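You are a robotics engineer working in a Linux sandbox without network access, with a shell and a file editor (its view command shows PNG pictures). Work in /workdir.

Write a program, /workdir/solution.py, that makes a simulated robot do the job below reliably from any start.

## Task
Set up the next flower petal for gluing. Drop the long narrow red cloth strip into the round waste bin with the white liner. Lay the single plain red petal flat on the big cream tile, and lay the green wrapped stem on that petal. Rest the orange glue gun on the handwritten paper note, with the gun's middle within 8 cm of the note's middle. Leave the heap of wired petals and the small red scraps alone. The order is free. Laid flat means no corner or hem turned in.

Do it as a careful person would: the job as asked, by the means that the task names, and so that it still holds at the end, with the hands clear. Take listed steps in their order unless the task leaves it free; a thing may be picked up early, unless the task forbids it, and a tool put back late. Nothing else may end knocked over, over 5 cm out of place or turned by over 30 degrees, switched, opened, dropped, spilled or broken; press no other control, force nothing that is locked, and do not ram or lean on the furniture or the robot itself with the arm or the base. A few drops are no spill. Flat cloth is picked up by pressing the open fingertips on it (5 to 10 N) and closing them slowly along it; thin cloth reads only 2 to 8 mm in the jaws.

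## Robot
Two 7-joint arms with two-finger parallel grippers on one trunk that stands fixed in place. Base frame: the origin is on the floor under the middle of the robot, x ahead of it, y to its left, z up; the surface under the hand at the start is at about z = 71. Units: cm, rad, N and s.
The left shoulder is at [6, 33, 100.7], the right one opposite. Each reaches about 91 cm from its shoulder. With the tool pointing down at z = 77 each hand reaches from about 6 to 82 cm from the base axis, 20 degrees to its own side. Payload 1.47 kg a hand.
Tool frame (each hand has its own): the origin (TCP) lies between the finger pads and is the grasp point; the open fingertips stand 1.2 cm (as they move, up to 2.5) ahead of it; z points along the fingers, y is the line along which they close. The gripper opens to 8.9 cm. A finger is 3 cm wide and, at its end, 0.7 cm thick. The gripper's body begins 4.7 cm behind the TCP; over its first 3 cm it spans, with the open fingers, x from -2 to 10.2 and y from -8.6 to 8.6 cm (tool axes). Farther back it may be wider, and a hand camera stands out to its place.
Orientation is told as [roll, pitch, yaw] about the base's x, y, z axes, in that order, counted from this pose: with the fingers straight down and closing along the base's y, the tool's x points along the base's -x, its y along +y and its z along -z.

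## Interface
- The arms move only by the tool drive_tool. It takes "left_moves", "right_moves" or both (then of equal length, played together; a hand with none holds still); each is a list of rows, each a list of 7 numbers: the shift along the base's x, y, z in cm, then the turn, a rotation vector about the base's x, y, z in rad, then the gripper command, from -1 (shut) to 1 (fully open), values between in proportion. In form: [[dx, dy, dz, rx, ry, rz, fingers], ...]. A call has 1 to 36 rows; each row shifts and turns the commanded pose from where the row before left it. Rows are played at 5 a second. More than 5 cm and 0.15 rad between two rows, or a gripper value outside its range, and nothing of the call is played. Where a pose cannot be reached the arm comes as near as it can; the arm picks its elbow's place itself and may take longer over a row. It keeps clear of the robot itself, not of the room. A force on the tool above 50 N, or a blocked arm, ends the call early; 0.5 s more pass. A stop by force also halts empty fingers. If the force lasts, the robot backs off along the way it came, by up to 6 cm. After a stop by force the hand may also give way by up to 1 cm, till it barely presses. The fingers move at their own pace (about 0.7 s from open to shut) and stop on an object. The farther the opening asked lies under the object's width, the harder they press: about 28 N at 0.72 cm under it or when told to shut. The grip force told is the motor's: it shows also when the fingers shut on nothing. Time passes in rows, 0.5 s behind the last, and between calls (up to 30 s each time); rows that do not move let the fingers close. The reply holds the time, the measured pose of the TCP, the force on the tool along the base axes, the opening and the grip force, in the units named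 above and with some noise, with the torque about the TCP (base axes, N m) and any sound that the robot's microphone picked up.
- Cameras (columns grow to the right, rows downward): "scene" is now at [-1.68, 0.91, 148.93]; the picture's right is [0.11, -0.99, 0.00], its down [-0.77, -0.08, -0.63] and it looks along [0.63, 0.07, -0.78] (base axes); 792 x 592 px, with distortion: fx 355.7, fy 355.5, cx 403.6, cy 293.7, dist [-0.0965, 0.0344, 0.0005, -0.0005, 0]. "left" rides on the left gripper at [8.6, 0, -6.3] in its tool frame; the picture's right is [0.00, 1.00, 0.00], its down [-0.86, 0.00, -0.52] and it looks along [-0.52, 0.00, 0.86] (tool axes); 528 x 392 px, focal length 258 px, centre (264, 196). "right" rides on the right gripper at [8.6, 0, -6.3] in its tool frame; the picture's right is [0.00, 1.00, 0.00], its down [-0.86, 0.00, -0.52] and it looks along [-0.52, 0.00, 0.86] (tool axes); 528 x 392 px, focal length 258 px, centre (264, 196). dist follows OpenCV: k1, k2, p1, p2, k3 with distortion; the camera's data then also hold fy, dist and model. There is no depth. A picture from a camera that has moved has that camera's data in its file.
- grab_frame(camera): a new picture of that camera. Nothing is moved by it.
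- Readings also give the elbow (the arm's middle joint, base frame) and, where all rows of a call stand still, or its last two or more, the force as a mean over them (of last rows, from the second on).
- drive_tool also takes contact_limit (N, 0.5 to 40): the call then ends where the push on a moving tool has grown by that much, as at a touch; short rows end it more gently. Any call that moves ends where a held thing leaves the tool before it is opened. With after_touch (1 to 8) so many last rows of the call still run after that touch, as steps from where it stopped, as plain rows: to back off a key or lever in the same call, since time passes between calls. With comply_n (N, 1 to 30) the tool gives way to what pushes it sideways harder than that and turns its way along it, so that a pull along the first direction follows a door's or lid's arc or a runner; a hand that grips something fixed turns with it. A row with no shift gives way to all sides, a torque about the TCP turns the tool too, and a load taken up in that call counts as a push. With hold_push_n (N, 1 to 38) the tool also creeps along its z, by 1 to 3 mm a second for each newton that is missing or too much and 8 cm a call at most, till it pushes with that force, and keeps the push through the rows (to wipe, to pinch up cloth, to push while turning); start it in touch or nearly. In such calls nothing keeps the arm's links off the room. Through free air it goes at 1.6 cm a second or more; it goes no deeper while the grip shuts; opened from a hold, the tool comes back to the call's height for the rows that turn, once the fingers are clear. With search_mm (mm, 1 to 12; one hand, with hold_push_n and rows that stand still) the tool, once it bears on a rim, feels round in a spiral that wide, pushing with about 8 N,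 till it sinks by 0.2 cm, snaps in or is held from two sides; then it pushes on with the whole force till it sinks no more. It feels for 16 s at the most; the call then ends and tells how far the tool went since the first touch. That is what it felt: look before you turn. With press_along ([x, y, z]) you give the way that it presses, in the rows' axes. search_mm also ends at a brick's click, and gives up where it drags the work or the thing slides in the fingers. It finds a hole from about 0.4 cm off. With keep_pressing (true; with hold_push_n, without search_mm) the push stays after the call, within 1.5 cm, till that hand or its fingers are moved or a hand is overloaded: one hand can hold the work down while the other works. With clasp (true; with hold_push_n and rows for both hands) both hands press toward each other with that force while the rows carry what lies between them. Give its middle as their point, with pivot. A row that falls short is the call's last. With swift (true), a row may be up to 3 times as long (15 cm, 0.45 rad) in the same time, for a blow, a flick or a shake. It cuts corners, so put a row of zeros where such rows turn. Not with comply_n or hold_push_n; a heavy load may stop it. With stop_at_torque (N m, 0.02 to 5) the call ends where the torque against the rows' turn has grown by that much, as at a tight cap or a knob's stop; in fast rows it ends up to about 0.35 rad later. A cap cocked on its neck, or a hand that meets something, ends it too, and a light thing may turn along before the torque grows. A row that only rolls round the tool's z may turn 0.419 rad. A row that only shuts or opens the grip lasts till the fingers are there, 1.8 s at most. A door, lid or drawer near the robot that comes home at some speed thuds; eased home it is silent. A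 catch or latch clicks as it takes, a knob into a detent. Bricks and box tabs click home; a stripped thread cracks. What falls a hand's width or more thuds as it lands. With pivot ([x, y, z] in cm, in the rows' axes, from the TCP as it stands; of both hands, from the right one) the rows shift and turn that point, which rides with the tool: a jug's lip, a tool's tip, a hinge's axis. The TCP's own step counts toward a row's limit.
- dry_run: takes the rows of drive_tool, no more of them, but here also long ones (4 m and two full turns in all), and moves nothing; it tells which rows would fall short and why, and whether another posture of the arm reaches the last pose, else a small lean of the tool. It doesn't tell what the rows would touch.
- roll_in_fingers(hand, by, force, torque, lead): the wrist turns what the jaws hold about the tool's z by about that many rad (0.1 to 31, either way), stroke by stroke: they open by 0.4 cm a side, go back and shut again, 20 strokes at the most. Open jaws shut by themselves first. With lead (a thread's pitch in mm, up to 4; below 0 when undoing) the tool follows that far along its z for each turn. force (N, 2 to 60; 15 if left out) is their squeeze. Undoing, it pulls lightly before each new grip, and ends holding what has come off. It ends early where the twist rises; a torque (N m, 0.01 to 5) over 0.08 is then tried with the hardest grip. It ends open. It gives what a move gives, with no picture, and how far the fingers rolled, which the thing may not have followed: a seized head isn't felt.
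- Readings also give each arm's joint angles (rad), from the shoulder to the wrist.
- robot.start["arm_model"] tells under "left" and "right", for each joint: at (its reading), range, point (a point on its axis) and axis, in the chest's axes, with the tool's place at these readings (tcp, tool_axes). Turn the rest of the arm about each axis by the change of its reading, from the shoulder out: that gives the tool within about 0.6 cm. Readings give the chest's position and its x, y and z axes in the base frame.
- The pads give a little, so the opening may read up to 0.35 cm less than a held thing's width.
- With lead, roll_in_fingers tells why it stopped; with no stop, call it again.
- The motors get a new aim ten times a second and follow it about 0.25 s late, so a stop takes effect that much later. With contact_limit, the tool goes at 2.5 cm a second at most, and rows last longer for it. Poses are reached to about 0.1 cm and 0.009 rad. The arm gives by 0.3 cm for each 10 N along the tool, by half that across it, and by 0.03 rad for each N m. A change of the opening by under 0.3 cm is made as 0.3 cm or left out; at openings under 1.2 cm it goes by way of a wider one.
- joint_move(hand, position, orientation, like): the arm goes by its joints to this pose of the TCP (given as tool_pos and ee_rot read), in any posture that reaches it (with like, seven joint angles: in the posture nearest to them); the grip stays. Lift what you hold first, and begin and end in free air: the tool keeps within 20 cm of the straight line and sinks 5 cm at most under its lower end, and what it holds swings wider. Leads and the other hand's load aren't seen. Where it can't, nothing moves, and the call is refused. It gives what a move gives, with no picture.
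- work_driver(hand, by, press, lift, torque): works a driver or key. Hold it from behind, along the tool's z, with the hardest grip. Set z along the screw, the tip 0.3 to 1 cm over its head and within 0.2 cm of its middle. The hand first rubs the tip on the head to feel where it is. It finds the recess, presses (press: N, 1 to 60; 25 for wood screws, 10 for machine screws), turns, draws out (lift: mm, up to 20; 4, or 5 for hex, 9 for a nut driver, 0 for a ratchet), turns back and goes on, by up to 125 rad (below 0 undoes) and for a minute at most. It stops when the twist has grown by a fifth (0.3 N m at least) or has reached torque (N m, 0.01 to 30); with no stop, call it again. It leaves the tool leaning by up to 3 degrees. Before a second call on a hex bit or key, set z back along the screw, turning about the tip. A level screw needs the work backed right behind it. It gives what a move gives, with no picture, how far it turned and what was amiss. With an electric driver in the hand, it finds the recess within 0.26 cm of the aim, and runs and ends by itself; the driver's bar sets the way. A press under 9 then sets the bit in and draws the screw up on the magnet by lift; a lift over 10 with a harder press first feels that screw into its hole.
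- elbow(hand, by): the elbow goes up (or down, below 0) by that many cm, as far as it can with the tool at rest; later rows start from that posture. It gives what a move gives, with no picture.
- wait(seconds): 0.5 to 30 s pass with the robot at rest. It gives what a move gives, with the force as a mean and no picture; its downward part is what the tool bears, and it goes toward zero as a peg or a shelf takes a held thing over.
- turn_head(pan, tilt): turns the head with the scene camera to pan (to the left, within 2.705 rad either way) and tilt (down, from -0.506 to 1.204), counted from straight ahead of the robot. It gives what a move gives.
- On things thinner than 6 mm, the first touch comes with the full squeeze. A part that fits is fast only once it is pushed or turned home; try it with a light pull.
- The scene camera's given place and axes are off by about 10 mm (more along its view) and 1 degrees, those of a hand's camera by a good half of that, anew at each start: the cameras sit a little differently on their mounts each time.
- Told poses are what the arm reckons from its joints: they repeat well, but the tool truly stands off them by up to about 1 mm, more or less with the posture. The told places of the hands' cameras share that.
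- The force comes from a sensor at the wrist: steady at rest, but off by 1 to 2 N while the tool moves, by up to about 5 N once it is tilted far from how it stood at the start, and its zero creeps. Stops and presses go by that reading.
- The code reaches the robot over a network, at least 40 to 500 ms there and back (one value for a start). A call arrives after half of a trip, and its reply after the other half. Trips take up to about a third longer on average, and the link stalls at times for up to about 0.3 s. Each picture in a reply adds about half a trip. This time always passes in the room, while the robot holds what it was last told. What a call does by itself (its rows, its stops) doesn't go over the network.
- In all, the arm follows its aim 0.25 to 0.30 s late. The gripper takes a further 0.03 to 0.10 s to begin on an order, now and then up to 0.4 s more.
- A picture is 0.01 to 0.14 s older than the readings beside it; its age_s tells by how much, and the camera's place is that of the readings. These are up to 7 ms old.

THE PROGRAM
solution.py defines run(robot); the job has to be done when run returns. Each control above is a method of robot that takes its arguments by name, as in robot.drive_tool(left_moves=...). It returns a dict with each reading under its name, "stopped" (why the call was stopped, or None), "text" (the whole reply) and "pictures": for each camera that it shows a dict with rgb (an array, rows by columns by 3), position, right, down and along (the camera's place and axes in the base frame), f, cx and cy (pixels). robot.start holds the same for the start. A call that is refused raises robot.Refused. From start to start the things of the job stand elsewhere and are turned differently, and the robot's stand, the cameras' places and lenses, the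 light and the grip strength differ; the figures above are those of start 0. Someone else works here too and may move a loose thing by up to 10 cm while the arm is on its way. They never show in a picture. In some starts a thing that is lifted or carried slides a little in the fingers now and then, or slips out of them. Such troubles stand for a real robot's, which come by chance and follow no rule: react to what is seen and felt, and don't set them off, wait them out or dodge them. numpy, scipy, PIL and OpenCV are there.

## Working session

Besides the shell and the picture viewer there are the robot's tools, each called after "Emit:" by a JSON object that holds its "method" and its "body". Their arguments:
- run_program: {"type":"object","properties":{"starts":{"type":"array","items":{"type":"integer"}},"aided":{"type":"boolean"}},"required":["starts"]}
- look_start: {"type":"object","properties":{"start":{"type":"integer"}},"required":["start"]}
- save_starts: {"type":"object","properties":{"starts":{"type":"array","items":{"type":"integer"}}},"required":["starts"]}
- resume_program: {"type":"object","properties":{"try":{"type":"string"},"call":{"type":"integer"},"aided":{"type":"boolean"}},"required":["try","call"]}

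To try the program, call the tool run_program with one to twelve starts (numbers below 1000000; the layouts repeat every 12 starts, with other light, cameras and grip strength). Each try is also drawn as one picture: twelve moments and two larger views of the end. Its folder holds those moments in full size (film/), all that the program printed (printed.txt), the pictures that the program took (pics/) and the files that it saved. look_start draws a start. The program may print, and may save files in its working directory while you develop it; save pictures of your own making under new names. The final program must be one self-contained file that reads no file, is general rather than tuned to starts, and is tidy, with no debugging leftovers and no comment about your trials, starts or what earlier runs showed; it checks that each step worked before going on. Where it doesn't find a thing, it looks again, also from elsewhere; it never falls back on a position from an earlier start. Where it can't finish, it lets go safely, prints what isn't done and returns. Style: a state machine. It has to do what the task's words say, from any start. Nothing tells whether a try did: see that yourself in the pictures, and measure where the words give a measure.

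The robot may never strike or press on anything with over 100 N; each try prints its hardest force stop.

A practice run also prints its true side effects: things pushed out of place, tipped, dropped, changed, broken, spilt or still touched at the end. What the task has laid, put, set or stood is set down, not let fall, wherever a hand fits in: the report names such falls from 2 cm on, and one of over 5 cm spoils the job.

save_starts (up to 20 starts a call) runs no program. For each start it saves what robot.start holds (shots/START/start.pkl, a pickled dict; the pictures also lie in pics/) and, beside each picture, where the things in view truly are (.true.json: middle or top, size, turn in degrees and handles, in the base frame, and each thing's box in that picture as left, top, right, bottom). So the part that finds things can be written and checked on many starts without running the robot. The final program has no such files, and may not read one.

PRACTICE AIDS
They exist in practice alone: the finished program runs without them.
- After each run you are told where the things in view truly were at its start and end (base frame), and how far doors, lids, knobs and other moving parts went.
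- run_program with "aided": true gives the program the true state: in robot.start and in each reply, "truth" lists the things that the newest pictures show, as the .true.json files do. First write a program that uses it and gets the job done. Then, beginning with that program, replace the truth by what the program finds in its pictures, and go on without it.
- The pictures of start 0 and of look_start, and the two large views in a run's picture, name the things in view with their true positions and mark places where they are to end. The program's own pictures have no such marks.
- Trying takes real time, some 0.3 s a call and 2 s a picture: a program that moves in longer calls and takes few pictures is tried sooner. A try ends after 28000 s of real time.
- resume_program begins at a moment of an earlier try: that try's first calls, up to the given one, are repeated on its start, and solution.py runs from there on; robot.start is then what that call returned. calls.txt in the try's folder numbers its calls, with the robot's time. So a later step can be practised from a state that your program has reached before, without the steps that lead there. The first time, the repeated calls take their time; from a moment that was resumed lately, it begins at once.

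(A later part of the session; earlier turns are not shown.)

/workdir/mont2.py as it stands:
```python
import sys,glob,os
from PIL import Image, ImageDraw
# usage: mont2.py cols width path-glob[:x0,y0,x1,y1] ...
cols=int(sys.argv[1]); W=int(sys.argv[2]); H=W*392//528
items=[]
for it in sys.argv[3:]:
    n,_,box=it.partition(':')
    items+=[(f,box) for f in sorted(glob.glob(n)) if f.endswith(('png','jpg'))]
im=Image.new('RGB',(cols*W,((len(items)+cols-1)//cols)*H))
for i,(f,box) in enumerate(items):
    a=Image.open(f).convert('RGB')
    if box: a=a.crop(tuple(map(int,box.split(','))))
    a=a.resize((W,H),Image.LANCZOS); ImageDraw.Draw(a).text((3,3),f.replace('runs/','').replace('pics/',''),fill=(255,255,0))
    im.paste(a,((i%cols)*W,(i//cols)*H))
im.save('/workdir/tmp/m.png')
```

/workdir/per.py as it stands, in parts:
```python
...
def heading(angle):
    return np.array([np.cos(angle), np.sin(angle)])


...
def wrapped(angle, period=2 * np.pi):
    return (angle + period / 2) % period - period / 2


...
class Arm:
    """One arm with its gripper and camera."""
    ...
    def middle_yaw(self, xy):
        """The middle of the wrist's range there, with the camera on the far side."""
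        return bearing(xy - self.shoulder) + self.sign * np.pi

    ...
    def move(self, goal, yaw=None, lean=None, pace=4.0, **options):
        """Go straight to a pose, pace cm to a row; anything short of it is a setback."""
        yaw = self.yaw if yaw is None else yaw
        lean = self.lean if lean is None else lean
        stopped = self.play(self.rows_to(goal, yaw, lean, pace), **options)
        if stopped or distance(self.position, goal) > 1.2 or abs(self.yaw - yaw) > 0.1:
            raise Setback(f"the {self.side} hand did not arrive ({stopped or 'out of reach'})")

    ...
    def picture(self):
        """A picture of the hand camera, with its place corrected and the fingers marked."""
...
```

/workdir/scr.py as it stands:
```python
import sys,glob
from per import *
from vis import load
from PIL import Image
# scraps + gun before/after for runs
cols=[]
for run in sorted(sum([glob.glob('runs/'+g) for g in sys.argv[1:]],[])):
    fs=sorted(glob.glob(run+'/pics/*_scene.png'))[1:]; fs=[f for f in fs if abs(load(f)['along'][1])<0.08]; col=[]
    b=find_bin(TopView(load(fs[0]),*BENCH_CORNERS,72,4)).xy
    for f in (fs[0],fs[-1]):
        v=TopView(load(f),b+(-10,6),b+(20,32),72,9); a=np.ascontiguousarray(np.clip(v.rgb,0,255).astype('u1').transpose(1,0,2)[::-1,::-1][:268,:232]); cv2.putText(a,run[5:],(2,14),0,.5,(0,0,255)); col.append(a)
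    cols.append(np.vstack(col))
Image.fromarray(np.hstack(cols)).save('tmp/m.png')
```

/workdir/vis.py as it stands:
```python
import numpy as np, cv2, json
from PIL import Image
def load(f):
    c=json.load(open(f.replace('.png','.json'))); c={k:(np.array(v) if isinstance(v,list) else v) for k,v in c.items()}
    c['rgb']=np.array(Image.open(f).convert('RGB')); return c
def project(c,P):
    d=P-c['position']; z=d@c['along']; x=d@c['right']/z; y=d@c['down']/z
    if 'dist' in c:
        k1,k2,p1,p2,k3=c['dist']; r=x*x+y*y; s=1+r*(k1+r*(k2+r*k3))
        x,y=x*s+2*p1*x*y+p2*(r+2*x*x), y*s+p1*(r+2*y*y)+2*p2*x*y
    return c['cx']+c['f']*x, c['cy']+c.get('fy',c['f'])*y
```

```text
truly, at the start (base frame, cm): cloth strip middle [79.1, 13.2, 72.9], its own corners [[87.2, 16.2, 72.9], [70.6, 11.8, 72.8], [71.0, 10.4, 72.7], [87.6, 14.7, 72.8]], 100% lying open; waste bin middle [71.2, -29.2, 61.8], turned -90.0 degrees; plain petal middle [40.9, 30.0, 71.2], its own corners [[34.2, 34.7, 71.0], [31.7, 27.0, 71.0], [45.8, 23.3, 71.0], [48.0, 34.8, 71.0]], 100% lying open; work tile top [83.8, 22.0, 72.7], turned -90.0 degrees; wrapped flower stem middle [38.3, 8.8, 72.0], turned -155.0 degrees; hot glue gun middle [45.0, -11.1, 72.3], turned -19.0 degrees; handwritten note middle [41.0, -30.0, 71.0], its own corners [[32.4, -20.5, 71.0], [34.4, -39.5, 71.0], [49.7, -40.6, 71.0], [47.7, -19.5, 71.0]], 100% lying open; glue gun switch middle [41.3, -8.6, 73.7], turned to 12.0 degrees (shut -12.0, open 12.0); glue gun trigger middle [43.4, -11.9, 72.3], turned to -0.0 degrees (shut 0.0, open 22.0); glue stick in the gun middle [30.3, -10.8, 72.3], slid to 0.0 (shut 0.0, open 9.0); cloth offcut middle [72.2, -9.2, 72.1], its own corners [[71.1, -10.8, 72.0], [73.4, -9.2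, 72.1], [73.3, -7.7, 72.0], [71.0, -9.3, 72.0]], 100% lying open; cloth offcut middle [72.9, -15.9, 72.1], its own corners [[71.1, -16.7, 72.0], [74.6, -16.2, 72.0], [74.7, -15.1, 72.0], [71.2, -15.5, 72.0]], 100% lying open; cloth offcut middle [72.5, -7.1, 72.1], its own corners [[71.0, -7.9, 72.0], [73.8, -7.5, 72.1], [73.9, -6.2, 72.0], [71.1, -6.7, 72.0]], 100% lying open; cloth offcut middle [74.3, -12.4, 72.1], its own corners [[73.6, -13.3, 72.0], [75.9, -12.5, 72.1], [75.0, -11.5, 72.1], [72.8, -12.4, 72.0]], 100% lying open; cloth offcut middle [74.3, -10.1, 72.1], its own corners [[73.1, -10.4, 72.1], [75.6, -11.5, 72.2], [75.5, -9.9, 72.2], [73.0, -8.7, 72.0]], 100% lying open; cloth offcut middle [75.2, -8.0, 72.1], its own corners [[74.0, -9.3, 72.0], [76.7, -8.0, 72.0], [76.4, -6.7, 72.0], [73.7, -8.0, 72.0]], 100% lying open
truly, at the end (base frame, cm): cloth strip middle [68.6, -31.0, 53.8], its own corners [[75.6, -34.7, 52.5], [63.6, -29.6, 58.9], [63.9, -28.2, 59.0], [76.1, -33.3, 52.4]], 90% lying open; waste bin middle [71.2, -29.2, 61.8], turned -90.0 degrees; plain petal middle [75.5, 30.4, 73.0], its own corners [[71.6, 23.3, 72.7], [79.5, 21.6, 72.7], [81.6, 36.1, 73.5], [70.0, 37.0, 73.0]], 100% lying open; work tile top [83.8, 22.0, 72.7], turned -90.0 degrees; wrapped flower stem middle [76.5, 29.8, 73.8], turned 96.0 degrees; hot glue gun middle [44.0, -27.0, 72.3], turned -8.0 degrees; handwritten note middle [41.0, -30.0, 71.0], its own corners [[32.5, -20.5, 71.0], [34.4, -39.5, 71.0], [49.7, -40.6, 71.0], [47.7, -19.5, 71.0]], 100% lying open; glue gun switch middle [39.9, -25.2, 73.7], turned to 12.0 degrees (shut -12.0, open 12.0); glue gun trigger middle [42.5, -28.0, 72.4], turned to -0.0 degrees (shut 0.0, open 22.0); glue stick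 in the gun middle [29.5, -29.4, 72.4], slid to 0.0 (shut 0.0, open 9.0); stem wire middle [68.9, 45.9, 72.1], turned -7.0 degrees; stem wire middle [69.0, 45.6, 72.1], turned -7.0 degrees; stem wire middle [69.2, 46.2, 72.1], turned -7.0 degrees; stem wire middle [70.0, 44.1, 72.1], turned -5.0 degrees; stem wire middle [70.3, 43.2, 72.1], turned -4.0 degrees; stem wire middle [70.3, 43.8, 72.1], turned -5.0 degrees
truly, parts that move: glue gun switch turns from -12 (shut) to 12 (open) degrees: 12 at the start, 12 to 12 on the way, 12 at the end; glue gun trigger turns from 0 (shut) to 22 (open) degrees: -0 at the start, -0 to -0 on the way, -0 at the end; glue stick in the gun slides from 0 (shut) to 90 (open) mm: 0 at the start, 0 to 0 on the way, 0 at the end
Done: drop the strip into the bin
Done: lay the petal flat on the tile
Done: lay the stem on the petal
Done: rest the glue gun on the note

start 82759: the program ran to its end; ended at 387 s after 150 calls; force stops 0; side effects: none; picture: runs/038_start82759/film.png
truly, at the start (base frame, cm): cloth strip middle [74.1, 8.2, 72.9], its own corners [[82.2, 11.2, 72.9], [65.6, 6.8, 72.8], [66.0, 5.4, 72.7], [82.6, 9.7, 72.8]], 100% lying open; waste bin middle [66.2, -34.2, 61.8], turned -90.0 degrees; plain petal middle [35.9, 25.0, 71.2], its own corners [[29.2, 29.7, 71.0], [26.7, 22.0, 71.0], [40.8, 18.3, 71.0], [43.0, 29.8, 71.0]], 100% lying open; work tile top [78.8, 17.0, 72.7], turned -90.0 degrees; wrapped flower stem middle [35.0, 9.0, 72.0], turned 0.0 degrees; hot glue gun middle [33.5, -5.7, 72.3], turned -63.0 degrees; handwritten note middle [36.0, -35.0, 71.0], its own corners [[27.4, -25.5, 71.0], [29.4, -44.5, 71.0], [44.7, -45.6, 71.0], [42.7, -24.5, 71.0]], 100%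 lying open; glue gun switch middle [32.6, -1.3, 73.7], turned to 12.0 degrees (shut -12.0, open 12.0); glue gun trigger middle [31.8, -5.1, 72.3], turned to -0.0 degrees (shut 0.0, open 22.0); glue stick in the gun middle [23.3, 4.9, 72.3], slid to 0.0 (shut 0.0, open 9.0)
truly, at the end (base frame, cm): cloth strip middle [66.7, -31.9, 52.6], its own corners [[73.1, -35.5, 51.8], [59.3, -33.2, 51.8], [59.2, -33.2, 53.3], [73.1, -35.5, 53.3]], 45% lying open; waste bin middle [66.2, -34.2, 61.8], turned -90.0 degrees; plain petal middle [73.1, 22.8, 72.9], its own corners [[66.1, 18.7, 72.7], [71.9, 13.2, 72.7], [81.3, 24.4, 73.3], [71.8, 31.2, 73.1]], 100% lying open; work tile top [78.8, 17.0, 72.7], turned -90.0 degrees; wrapped flower stem middle [71.7, 23.7, 73.8], turned 64.0 degrees; hot glue gun middle [40.5, -34.1, 72.3], turned 13.0 degrees; handwritten note middle [36.1, -35.0, 71.0], its own corners [[27.5, -25.5, 71.0], [29.5, -44.6, 71.0], [44.8, -45.6, 71.0], [42.7, -24.5, 71.0]], 100% lying open; glue gun switch middle [36.1, -33.9, 73.7], turned to 12.0 degrees (shut -12.0, open 12.0); glue gun trigger middle [39.5, -35.6, 72.4], turned to -0.0 degrees (shut 0.0, open 22.0); glue stick in the gun middle [27.9, -41.6, 72.4], slid to 0.0 (shut 0.0, open 9.0); stem wire middle [63.9, 40.9, 72.1], turned -7.0 degrees; stem wire middle [64.0, 40.6, 72.1], turned -7.0 degrees; stem wire middle [64.2, 41.2, 72.1], turned -7.0 degrees; stem wire middle [65.0, 39.1, 72.1], turned -5.0 degrees; stem wire middle [65.0, 40.3, 72.1], turned -7.0 degrees; stem wire middle [65.0, 40.0, 72.1], turned -6.0 degrees
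truly, parts that move: glue gun switch turns from -12 (shut) to 12 (open) degrees: 12 at the start, 12 to 12 on the way, 12 at the end; glue gun trigger turns from 0 (shut) to 22 (open) degrees: -0 at the start, -0 to -0 on the way, -0 at the end; glue stick in the gun slides from 0 (shut) to 90 (open) mm: 0 at the start, 0 to 0 on the way, 0 at the end
Setback in check_gun: the gun is not near the note's middle
Done: drop the strip into the bin
Done: lay the petal flat on the tile
Done: lay the stem on the petal
Done: rest the glue gun on the note

start 247904: the program ran to its end; ended at 290 s after 122 calls; force stops 0; side effects: none; picture: runs/038_start247904/film.png
truly, at the start (base frame, cm): cloth strip middle [74.1, 8.3, 72.9], its own corners [[82.2, 11.2, 72.9], [65.6, 6.8, 72.8], [66.0, 5.4, 72.7], [82.6, 9.7, 72.8]], 100% lying open; waste bin middle [66.2, -34.2, 61.8], turned -90.0 degrees; plain petal middle [35.9, 25.0, 71.2], its own corners [[29.2, 29.7, 71.0], [26.7, 22.0, 71.0], [40.8, 18.3, 71.0], [43.0, 29.8, 71.0]], 100% lying open; work tile top [78.8, 17.0, 72.7], turned -90.0 degrees; wrapped flower stem middle [30.0, 1.0, 72.0], turned 30.0 degrees; hot glue gun middle [38.4, -19.0, 72.3], turned 19.0 degrees; handwritten note middle [36.0, -35.0, 71.0], its own corners [[27.4, -25.4, 71.0], [29.4, -44.5, 71.0], [44.7, -45.6, 71.0], [42.7, -24.5, 71.0]], 100% lying open; glue gun switch middle [34.0, -19.3, 73.7], turned to 12.0 degrees (shut -12.0, open 12.0); glue gun trigger middle [37.6, -20.6, 72.4], turned to -0.0 degrees (shut 0.0, open 22.0); stem wire middle [65.3, 38.2, 72.1], turned -4.0 degrees; stem wire middle [65.0, 39.1, 72.1], turned -5.0 degrees; stem wire middle [65.3, 38.8, 72.1], turned -5.0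 degrees; stem wire middle [66.1, 37.9, 72.1], turned -4.0 degrees; stem wire middle [64.0, 40.6, 72.1], turned -7.0 degrees; stem wire middle [63.9, 40.9, 72.1], turned -7.0 degrees; stem wire middle [65.0, 40.0, 72.1], turned -6.0 degrees
truly, at the end (base frame, cm): cloth strip middle [66.2, -34.1, 52.7], its own corners [[72.2, -37.8, 51.8], [59.2, -35.8, 52.0], [59.3, -35.8, 53.5], [72.2, -37.8, 53.3]], 48% lying open; waste bin middle [66.2, -34.2, 61.8], turned -90.0 degrees; plain petal middle [73.1, 23.8, 73.0], its own corners [[66.4, 19.1, 72.7], [72.8, 14.1, 72.7], [81.0, 26.2, 74.0], [71.0, 32.1, 73.0]], 100% lying open; work tile top [78.8, 17.0, 72.7], turned -90.0 degrees; wrapped flower stem middle [71.4, 24.9, 73.8], turned 68.0 degrees; hot glue gun middle [38.5, -31.4, 72.3], turned 27.0 degrees; handwritten note middle [36.0, -35.0, 71.0], its own corners [[27.6, -25.4, 71.0], [29.4, -44.5, 71.0], [44.7, -45.6, 71.0], [42.8, -24.5, 71.0]], 100% lying open; glue gun switch middle [34.1, -32.3, 73.7], turned to 12.0 degrees (shut -12.0, open 12.0); glue gun trigger middle [37.9, -33.1, 72.4], turned to -0.0 degrees (shut 0.0, open 22.0); glue stick in the gun middle [28.0, -41.7, 72.4], slid to 0.0 (shut 0.0, open 9.0); stem wire middle [63.9, 40.9, 72.1], turned -7.0 degrees; stem wire middle [64.0, 40.6, 72.1], turned -7.0 degrees; stem wire middle [64.2, 41.2, 72.1], turned -7.0 degrees; stem wire middle [65.0, 39.1, 72.1], turned -5.0 degrees; stem wire middle [65.0, 40.3, 72.1], turned -7.0 degrees; stem wire middle [65.0, 40.0, 72.1], turned -6.0 degrees
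truly, parts that move: glue gun switch turns from -12 (shut) to 12 (open) degrees: 12 at the start, 12 to 12 on the way, 12 at the end; glue gun trigger turns from 0 (shut) to 22 (open) degrees: -0 at the start, -0 to -0 on the way, -0 at the end; glue stick in the gun slides from 0 (shut) to 90 (open) mm: 0 at the start, 0 to 0 on the way, 0 at the end
Done: drop the strip into the bin
Done: lay the petal flat on the tile
Done: lay the stem on the petal
Done: rest the glue gun on the note

start 179265: the program ran to its end; ended at 379 s after 140 calls; force stops 0; side effects: none; picture: runs/038_start179265/film.png
truly, at the start (base frame, cm): cloth strip middle [69.1, 18.2, 72.9], its own corners [[77.2, 21.2, 72.9], [60.6, 16.8, 72.8], [61.0, 15.4, 72.7], [77.6, 19.7, 72.8]], 100% lying open; waste bin middle [61.2, -24.2, 61.8], turned -90.0 degrees; plain petal middle [30.9, 35.0, 71.2], its own corners [[24.2, 39.7, 71.0], [21.7, 32.0, 71.0], [35.8, 28.3, 71.0], [38.0, 39.8, 71.0]], 100% lying open; work tile top [73.8, 27.0, 72.7], turned -90.0 degrees; wrapped flower stem middle [23.4, 13.8, 72.0], turned 76.0 degrees; hot glue gun middle [44.7, 8.1, 72.4], turned 13.0 degrees; handwritten note middle [31.0, -25.0, 71.0], its own corners [[22.5, -15.5, 71.0], [24.4, -34.5, 71.0], [39.7, -35.6, 71.0], [37.7, -14.5, 71.0]], 100% lying open; glue gun cord middle [55.7, 1.5, 72.7]; cloth offcut middle [62.2, -4.2, 72.1], its own corners [[61.1, -5.8, 72.0], [63.4, -4.2, 72.1], [63.3, -2.7, 72.0], [61.0, -4.3, 72.0]], 100% lying open; cloth offcut middle [62.9, -10.9, 72.1], its own corners [[61.1, -11.7, 72.0], [64.6, -11.2, 72.0], [64.7, -10.1, 72.0], [61.2, -10.5, 72.0]], 100% lying open; cloth offcut middle [62.5, -2.1, 72.1], its own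 corners [[61.0, -2.9, 72.0], [63.8, -2.5, 72.1], [63.9, -1.2, 72.0], [61.1, -1.7, 72.0]], 100% lying open; cloth offcut middle [64.3, -7.4, 72.1], its own corners [[63.6, -8.3, 72.0], [65.9, -7.5, 72.1], [65.0, -6.5, 72.1], [62.8, -7.4, 72.0]], 100% lying open; cloth offcut middle [64.3, -5.1, 72.1], its own corners [[63.1, -5.4, 72.1], [65.6, -6.5, 72.2], [65.5, -4.9, 72.2], [63.0, -3.7, 72.0]], 100% lying open; glue gun trigger middle [43.7, 6.6, 72.4], turned to -0.0 degrees (shut 0.0, open 22.0); cloth offcut middle [65.8, -5.1, 72.2], its own corners [[64.5, -5.7, 72.2], [66.7, -5.7, 72.2], [67.2, -4.5, 72.2], [65.0, -4.5, 72.2]], 100% lying open; cloth offcut middle [66.0, -6.6, 72.1], its own corners [[66.1, -7.9, 72.0], [67.2, -5.6, 72.1], [65.9, -5.3, 72.1], [64.8, -7.6, 72.0]], 100% lying open
truly, at the end (base frame, cm): waste bin middle [61.2, -24.2, 61.8], turned -90.0 degrees; plain petal middle [67.0, 33.2, 72.9], its own corners [[60.5, 38.0, 72.7], [57.8, 30.4, 72.7], [71.8, 26.4, 73.0], [74.2, 37.8, 73.1]], 100% lying open; work tile top [73.8, 27.0, 72.7], turned -90.0 degrees; wrapped flower stem middle [67.4, 34.9, 73.8], turned 178.0 degrees; hot glue gun middle [31.5, -20.4, 72.3], turned 101.0 degrees; handwritten note middle [31.0, -25.0, 71.0], its own corners [[22.4, -15.5, 71.0], [24.5, -34.5, 71.0], [39.7, -35.6, 71.0], [37.7, -14.5, 71.0]], 100% lying open; glue stick in the gun middle [38.4, -33.3, 72.4], slid to 0.0 (shut 0.0, open 9.0); glue gun switch middle [31.1, -24.8, 73.7], turned to 12.0 degrees (shut -12.0, open 12.0); glue gun trigger middle [32.9, -21.4, 72.4], turned to -0.0 degrees (shut 0.0, open 22.0); stem wire middle [60.3, 48.2, 72.1], turned -4.0 degrees; stem wire middle [60.0, 49.1, 72.1], turned -5.0 degrees;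 stem wire middle [60.3, 48.8, 72.1], turned -5.0 degrees; stem wire middle [59.0, 50.6, 72.1], turned -7.0 degrees; stem wire middle [58.9, 50.9, 72.1], turned -7.0 degrees; stem wire middle [61.1, 47.9, 72.1], turned -4.0 degrees; stem wire middle [60.0, 50.0, 72.1], turned -6.0 degrees
truly, parts that move: glue gun trigger turns from 0 (shut) to 22 (open) degrees: -0 at the start, -0 to -0 on the way, -0 at the end; glue gun switch turns from -12 (shut) to 12 (open) degrees: 12 at the start, 12 to 12 on the way, 12 at the end; glue stick in the gun slides from 0 (shut) to 90 (open) mm: -0 at the start, -0 to -0 on the way, 0 at the end
Setback in check_strip: the strip is not seen to lie in the bin
Done: drop the strip into the bin
Done: lay the petal flat on the tile
Done: lay the stem on the petal
Done: rest the glue gun on the note

start 585982: the program ran to its end; ended at 276 s after 120 calls; force stops 0; side effects: none; picture: runs/038_start585982/film.png
truly, at the start (base frame, cm): cloth strip middle [69.1, 13.2, 72.9], its own corners [[77.2, 16.2, 72.9], [60.6, 11.8, 72.8], [61.0, 10.4, 72.7], [77.6, 14.7, 72.8]], 100% lying open; waste bin middle [61.2, -29.2, 61.8], turned -90.0 degrees; plain petal middle [30.9, 30.0, 71.2], its own corners [[24.2, 34.7, 71.0], [21.7, 27.0, 71.0], [35.8, 23.3, 71.0], [38.0, 34.8, 71.0]], 100% lying open; work tile top [73.8, 22.0, 72.7], turned -90.0 degrees; wrapped flower stem middle [36.7, 11.4, 72.0], turned -121.0 degrees; hot glue gun middle [31.1, -7.2, 72.3], turned 87.0 degrees; handwritten note middle [31.0, -30.0, 71.0], its own corners [[22.4, -20.5, 71.0], [24.4, -39.5, 71.0], [39.7, -40.6, 71.0], [37.7, -19.5, 71.0]], 100% lying open; glue gun cord middle [52.7, -4.1, 74.0]; glue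 stick in the gun middle [34.8, -21.4, 72.3], slid to 0.0 (shut 0.0, open 9.0); glue gun switch middle [29.7, -11.4, 73.7], turned to 12.0 degrees (shut -12.0, open 12.0); glue gun trigger middle [32.2, -8.6, 72.3], turned to -0.0 degrees (shut 0.0, open 22.0); cloth offcut middle [62.9, -15.9, 72.1], its own corners [[61.1, -16.7, 72.0], [64.6, -16.2, 72.0], [64.7, -15.1, 72.0], [61.2, -15.5, 72.0]], 100% lying open; cloth offcut middle [62.2, -9.2, 72.1], its own corners [[61.1, -10.8, 72.0], [63.4, -9.2, 72.1], [63.3, -7.7, 72.0], [61.0, -9.3, 72.0]], 100% lying open; cloth offcut middle [62.5, -7.1, 72.1], its own corners [[61.0, -7.9, 72.0], [63.8, -7.5, 72.1], [63.9, -6.2, 72.0], [61.1, -6.7, 72.0]], 100% lying open; cloth offcut middle [64.3, -12.4, 72.1], its own corners [[63.6, -13.3, 72.0], [65.9, -12.5, 72.1], [65.0, -11.5, 72.1], [62.8, -12.4, 72.0]], 100% lying open; cloth offcut middle [64.3, -10.1, 72.1], its own corners [[63.1, -10.4, 72.1], [65.6, -11.5, 72.2], [65.5, -9.9, 72.2], [63.0, -8.7, 72.0]], 100% lying open
truly, at the end (base frame, cm): cloth strip middle [60.1, -30.1, 53.3], its own corners [[68.1, -30.9, 52.5], [53.8, -30.7, 57.5], [53.9, -29.2, 57.6], [68.1, -29.4, 52.4]], 96% lying open; waste bin middle [61.2, -29.2, 61.8], turned -90.0 degrees; plain petal middle [69.4, 29.5, 72.8], its own corners [[63.4, 35.0, 72.7], [59.9, 27.7, 72.7], [73.5, 22.2, 72.7], [77.0, 33.3, 73.0]], 100% lying open; work tile top [73.8, 22.0, 72.7], turned -90.0 degrees; wrapped flower stem middle [68.8, 27.9, 73.8], turned -7.0 degrees; hot glue gun middle [33.4, -26.3, 72.3], turned 102.0 degrees; handwritten note middle [30.8, -29.7, 71.0], its own corners [[22.3, -20.1, 71.0], [24.2, -39.2, 71.0], [39.5, -40.3, 71.0], [37.6, -19.3, 71.0]], 100% lying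 open; glue stick in the gun middle [40.5, -39.2, 72.4], slid to 0.0 (shut 0.0, open 9.0); glue gun switch middle [33.1, -30.8, 73.7], turned to 12.0 degrees (shut -12.0, open 12.0); glue gun trigger middle [34.8, -27.4, 72.4], turned to -0.0 degrees (shut 0.0, open 22.0); stem wire middle [59.0, 45.6, 72.1], turned -7.0 degrees; stem wire middle [58.9, 45.9, 72.1], turned -7.0 degrees; stem wire middle [60.0, 44.1, 72.1], turned -5.0 degrees; stem wire middle [60.3, 43.2, 72.1], turned -4.0 degrees; stem wire middle [59.2, 46.2, 72.1], turned -7.0 degrees; stem wire middle [60.3, 43.8, 72.1], turned -5.0 degrees
truly, parts that move: glue stick in the gun slides from 0 (shut) to 90 (open) mm: 0 at the start, 0 to 0 on the way, 0 at the end; glue gun switch turns from -12 (shut) to 12 (open) degrees: 12 at the start, 12 to 12 on the way, 12 at the end; glue gun trigger turns from 0 (shut) to 22 (open) degrees: -0 at the start, -0 to -0 on the way, -0 at the end
Done: drop the strip into the bin
Done: lay the petal flat on the tile
Done: lay the stem on the petal
Done: rest the glue gun on the note

start 738983: the program ran to its end; ended at 318 s after 124 calls; force stops 0; side effects: none; picture: runs/038_start738983/film.png
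truly, at the start (base frame, cm): cloth strip middle [74.1, 18.2, 72.9], its own corners [[82.2, 21.2, 72.9], [65.6, 16.8, 72.8], [66.0, 15.4, 72.7], [82.6, 19.7, 72.8]], 100% lying open; waste bin middle [66.2, -24.2, 61.8], turned -90.0 degrees; plain petal middle [35.9, 35.0, 71.2], its own corners [[29.2, 39.7, 71.0], [26.7, 32.0, 71.0], [40.8, 28.3, 71.0], [43.0, 39.8, 71.0]], 100% lying open; work tile top [78.8, 27.0, 72.7], turned -90.0 degrees; wrapped flower stem middle [35.4, 21.7, 72.0], turned 18.0 degrees; hot glue gun middle [30.5, 9.6, 72.3], turned 92.0 degrees; handwritten note middle [36.0, -25.0, 71.0], its own corners [[27.4, -15.4, 71.0], [29.4, -34.5, 71.0], [44.7, -35.5, 71.0], [42.7, -14.5, 71.0]], 100% lying open; glue stick in the gun middle [35.5, -4.2, 72.3], slid to 0.0 (shut 0.0, open 9.0); glue gun cord middle [58.8, -3.4, 72.7]; glue gun switch middle [29.5, 5.3, 73.7], turned to 12.0 degrees (shut -12.0, open 12.0); glue gun trigger middle [31.8, 8.4, 72.3], turned to -0.0 degrees (shut 0.0, open 22.0); cloth offcut middle [67.2, -4.2, 72.1], its own corners [[66.1, -5.8, 72.0], [68.4, -4.2, 72.1], [68.3, -2.7, 72.0], [66.0, -4.3, 72.0]], 100% lying open; cloth offcut middle [67.5, -2.1, 72.1], its own corners [[66.0, -2.9, 72.0], [68.8, -2.5, 72.1], [68.9, -1.2, 72.0], [66.1, -1.7, 72.0]], 100% lying open; cloth offcut middle [67.9, -10.9, 72.1], its own corners [[66.1, -11.7, 72.0], [69.6, -11.2, 72.0], [69.7, -10.1, 72.0], [66.2, -10.5, 72.0]], 100% lying open; cloth offcut middle [69.3, -5.1, 72.1], its own corners [[68.1, -5.4, 72.1], [70.6, -6.5, 72.2], [70.5, -4.9, 72.2], [68.0, -3.7, 72.0]], 100% lying open; cloth offcut middle [69.3, -7.4, 72.1], its own corners [[68.6, -8.3, 72.0], [70.9, -7.5, 72.1], [70.0, -6.5, 72.1], [67.8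, -7.4, 72.0]], 100% lying open
truly, at the end (base frame, cm): cloth strip middle [66.5, -24.1, 52.7], its own corners [[70.4, -29.7, 51.9], [59.3, -22.6, 51.8], [59.2, -22.8, 53.3], [70.5, -29.7, 53.4]], 45% lying open; waste bin middle [66.2, -24.2, 61.8], turned -90.0 degrees; plain petal middle [71.1, 30.4, 73.0], its own corners [[63.2, 28.7, 72.7], [67.0, 21.7, 72.7], [79.3, 29.5, 73.8], [72.5, 38.9, 73.2]], 100% lying open; work tile top [78.8, 27.0, 72.7], turned -90.0 degrees; wrapped flower stem middle [72.1, 29.9, 73.8], turned 48.0 degrees; hot glue gun middle [35.8, -20.6, 72.3], turned 115.0 degrees; handwritten note middle [35.9, -24.3, 71.0], its own corners [[27.2, -15.0, 71.0], [29.6, -34.0, 71.0], [44.8, -34.7, 71.0], [42.4, -13.7, 71.0]], 100% lying open; glue stick in the gun middle [45.8, -31.3, 72.4], slid to 0.0 (shut 0.0, open 9.0); glue gun switch middle [36.6, -25.0, 73.7], turned to 12.0 degrees (shut -12.0, open 12.0); glue gun trigger middle [37.5, -21.2, 72.4], turned to -0.0 degrees (shut 0.0, open 22.0); stem wire middle [64.0, 50.6, 72.1], turned -7.0 degrees; stem wire middle [65.3, 48.2, 72.1], turned -4.0 degrees; stem wire middle [63.9, 50.9, 72.1], turned -7.0 degrees; stem wire middle [65.0, 49.1, 72.1], turned -5.0 degrees; stem wire middle [65.3, 48.8, 72.1], turned -5.0 degrees; stem wire middle [64.2, 51.2, 72.1], turned -7.0 degrees
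truly, parts that move: glue stick in the gun slides from 0 (shut) to 90 (open) mm: 0 at the start, 0 to 0 on the way, 0 at the end; glue gun switch turns from -12 (shut) to 12 (open) degrees: 12 at the start, 12 to 12 on the way, 12 at the end; glue gun trigger turns from 0 (shut) to 22 (open) degrees: -0 at the start, -0 to -0 on the way, -0 at the end
Done: drop the strip into the bin
Done: lay the petal flat on the tile
Done: lay the stem on the petal
Done: rest the glue gun on the note
```

```bash
cd /workdir; for s in 565118 179265; do ls runs/038_start$s/pics | grep right | head -12 | tr '\n' ' '; echo; done; python3 mont2.py 4 440 $(ls runs/038_start565118/pics/*_right.png | sed -n '4p;7p') $(ls runs/038_start179265/pics/*_right.png | sed -n '4p;7p'); cp tmp/m.png tmp/m_bin.png; python3 scr.py '038_start*'; python3 -c "
from PIL import Image
a=Image.open('tmp/m.png'); w=a.width//2; c=Image.new('RGB',(w,a.height*2)); c.paste(a.crop((0,0,w,a.height)),(0,0)); c.paste(a.crop((w,0,a.width,a.height)),(0,a.height)); c.save('tmp/m_scr.png')"; python3 mont2.py 4 440 $(for r in runs/038_*; do echo $(ls $r/pics/*_scene.png | tail -1):170,110,620,440; done); cp tmp/m.png tmp/m_end.png
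```

```text
000_right.json 000_right.png 008_right.json 008_right.png 010_right.json 010_right.png 014_right.json 014_right.png 017_right.json 017_right.png 019_right.json 019_right.png 
000_right.json 000_right.png 008_right.json 008_right.png 010_right.json 010_right.png 014_right.json 014_right.png 017_right.json 017_right.png 019_right.json 019_right.png 
```

View /workdir/tmp/m_bin.png

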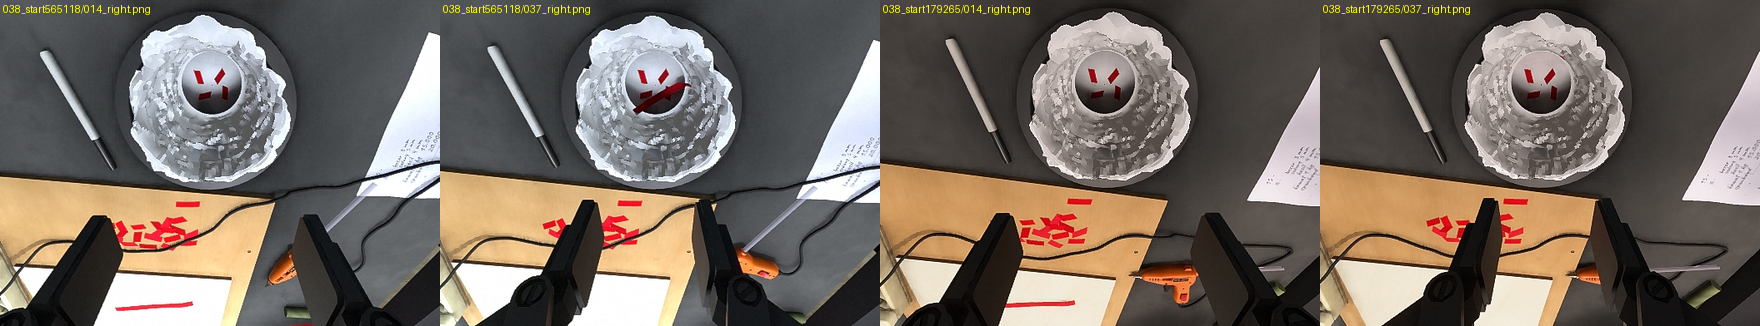

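View /workdir/tmp/m_scr.png

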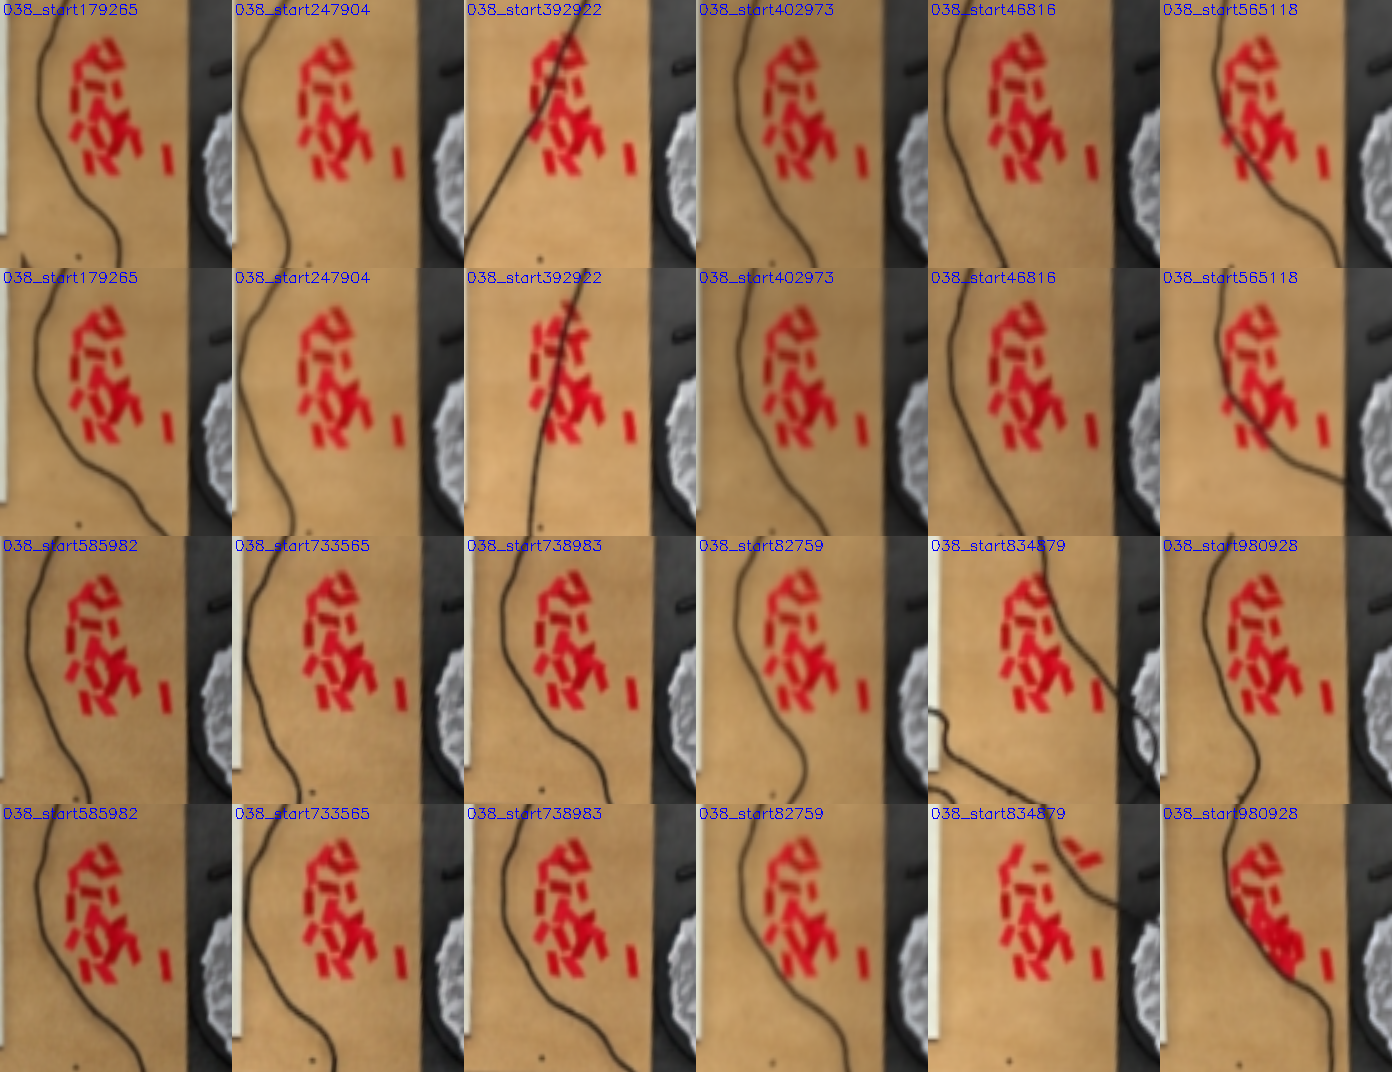

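View /workdir/tmp/m_end.png

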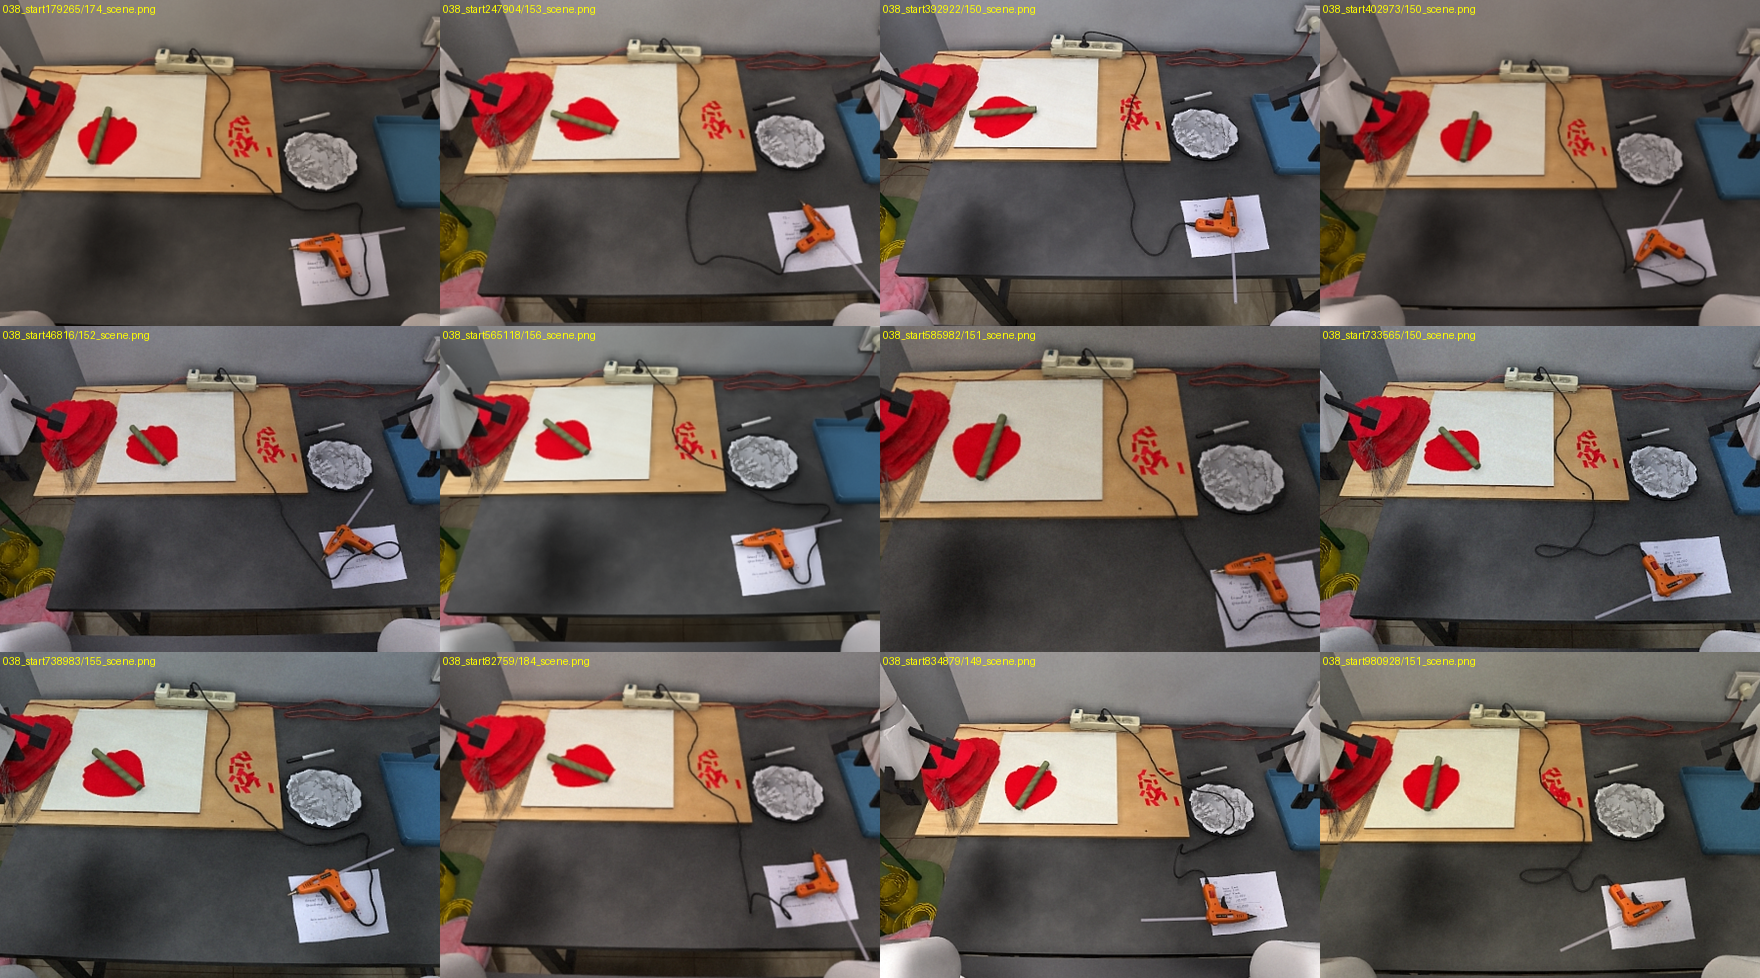

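```bash
cd /workdir
sed -n 24,34p runs/038_start179265/calls.txt | cut -c1-120; cp per.py solution.py; cat >> solution.py <<'E'
def run(robot):
    arm = Arm(robot, "right"); arm.yaw = -3.14 + wrapped(arm.yaw + 3.14)
    m = np.array([61.2, -24.2])
    for d in (0.0, 1.57, 2.6):
        yaw = arm.middle_yaw(m) + d
        arm.move([*m - 1.0 * heading(yaw), 82], yaw, 0.0); arm.picture()
E
```

```text
24 67.9 s drive_tool
25 70.1 s drive_tool
26 73.8 s drive_tool
27 74.2 s grab_frame
28 79.3 s joint_move
29 80.8 s turn_head
30 81.4 s grab_frame
31 86.6 s turn_head
32 87.1 s grab_frame
33 89.5 s turn_head
34 90.0 s grab_frame
```

Emit:
{"method": "resume_program", "body": {"try": "038_start179265", "call": 27, "aided": true}}

```text
start 179265: the program ran to its end; ended at 87 s after 6 calls; force stops 0; side effects: none; picture: runs/039_start179265/film.png
truly, at the start (base frame, cm): cloth strip middle [69.1, 18.2, 72.9], its own corners [[77.2, 21.2, 72.9], [60.6, 16.8, 72.8], [61.0, 15.4, 72.7], [77.6, 19.7, 72.8]], 100% lying open; waste bin middle [61.2, -24.2, 61.8], turned -90.0 degrees; plain petal middle [30.9, 35.0, 71.2], its own corners [[24.2, 39.7, 71.0], [21.7, 32.0, 71.0], [35.8, 28.3, 71.0], [38.0, 39.8, 71.0]], 100% lying open; work tile top [73.8, 27.0, 72.7], turned -90.0 degrees; wrapped flower stem middle [23.4, 13.8, 72.0], turned 76.0 degrees; hot glue gun middle [44.7, 8.1, 72.4], turned 13.0 degrees; handwritten note middle [31.0, -25.0, 71.0], its own corners [[22.5, -15.5, 71.0], [24.4, -34.5, 71.0], [39.7, -35.6, 71.0], [37.7, -14.5, 71.0]], 100% lying open; glue gun cord middle [55.7, 1.5, 72.7]; cloth offcut middle [62.2, -4.2, 72.1], its own corners [[61.1, -5.8, 72.0], [63.4, -4.2, 72.1], [63.3, -2.7, 72.0], [61.0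, -4.3, 72.0]], 100% lying open; cloth offcut middle [62.9, -10.9, 72.1], its own corners [[61.1, -11.7, 72.0], [64.6, -11.2, 72.0], [64.7, -10.1, 72.0], [61.2, -10.5, 72.0]], 100% lying open; cloth offcut middle [62.5, -2.1, 72.1], its own corners [[61.0, -2.9, 72.0], [63.8, -2.5, 72.1], [63.9, -1.2, 72.0], [61.1, -1.7, 72.0]], 100% lying open; cloth offcut middle [64.3, -7.4, 72.1], its own corners [[63.6, -8.3, 72.0], [65.9, -7.5, 72.1], [65.0, -6.5, 72.1], [62.8, -7.4, 72.0]], 100% lying open; cloth offcut middle [64.3, -5.1, 72.1], its own corners [[63.1, -5.4, 72.1], [65.6, -6.5, 72.2], [65.5, -4.9, 72.2], [63.0, -3.7, 72.0]], 100% lying open; glue gun trigger middle [43.7, 6.6, 72.4], turned to -0.0 degrees (shut 0.0, open 22.0); cloth offcut middle [65.8, -5.1, 72.2], its own corners [[64.5, -5.7, 72.2], [66.7, -5.7, 72.2], [67.2, -4.5, 72.2], [65.0, -4.5, 72.2]], 100% lying open; cloth offcut middle [66.0, -6.6, 72.1], its own corners [[66.1, -7.9, 72.0], [67.2, -5.6, 72.1], [65.9, -5.3, 72.1], [64.8, -7.6, 72.0]], 100% lying open
truly, at the end (base frame, cm): cloth strip middle [62.1, -29.1, 52.6], its own corners [[68.2, -25.2, 53.3], [55.4, -27.4, 53.5], [55.0, -27.4, 52.0], [68.1, -25.2, 51.8]], 44% lying open; waste bin middle [61.2, -24.2, 61.8], turned -90.0 degrees; plain petal middle [30.9, 35.0, 71.2], its own corners [[24.2, 39.7, 71.0], [21.7, 32.0, 71.0], [35.8, 28.3, 71.0], [38.0, 39.8, 71.0]], 100% lying open; work tile top [73.8, 27.0, 72.7], turned -90.0 degrees; wrapped flower stem middle [23.4, 13.8, 72.0], turned 76.0 degrees; hot glue gun middle [44.7, 8.1, 72.4], turned 13.0 degrees; handwritten note middle [31.0, -25.0, 71.0], its own corners [[22.5, -15.5, 71.0], [24.4, -34.5, 71.0], [39.7, -35.6, 71.0], [37.7, -14.5, 71.0]], 100% lying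 open; cloth offcut middle [62.9, -10.9, 72.1], its own corners [[61.1, -11.7, 72.0], [64.6, -11.2, 72.0], [64.7, -10.1, 72.0], [61.2, -10.5, 72.0]], 100% lying open; marker cap middle [74.0, -18.0, 71.6], turned -159.0 degrees; cloth marker middle [76.2, -23.8, 71.5], turned -159.0 degrees; cloth offcut middle [64.3, -7.4, 72.1], its own corners [[63.6, -8.3, 72.0], [65.9, -7.5, 72.1], [65.0, -6.5, 72.1], [62.8, -7.4, 72.0]], 100% lying open; cloth offcut middle [66.0, -6.6, 72.1], its own corners [[66.1, -7.9, 72.0], [67.2, -5.6, 72.1], [65.9, -5.3, 72.1], [64.8, -7.6, 72.0]], 100% lying open; cloth offcut middle [64.3, -5.1, 72.1], its own corners [[63.1, -5.4, 72.1], [65.6, -6.5, 72.2], [65.5, -4.9, 72.2], [63.0, -3.7, 72.0]], 100% lying open; cloth offcut middle [65.8, -5.1, 72.2], its own corners [[64.5, -5.7, 72.2], [66.7, -5.7, 72.2], [67.2, -4.5, 72.2], [65.0, -4.5, 72.2]], 100% lying open; cloth offcut middle [62.2, -4.2, 72.1], its own corners [[61.1, -5.8, 72.0], [63.4, -4.2, 72.1], [63.3, -2.7, 72.0], [61.0, -4.3, 72.0]], 100% lying open; cloth offcut middle [67.3, -5.5, 72.0], its own corners [[65.9, -4.3, 72.0], [67.3, -6.7, 72.0], [68.8, -6.6, 72.0], [67.4, -4.2, 72.0]], 100% lying open
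truly, parts that move: glue gun trigger turns from 0 (shut) to 22 (open) degrees: -0 at the start, -0 to -0 on the way, -0 at the end; glue gun switch turns from -12 (shut) to 12 (open) degrees: 12 at the start, 12 to 12 on the way, 12 at the end
```

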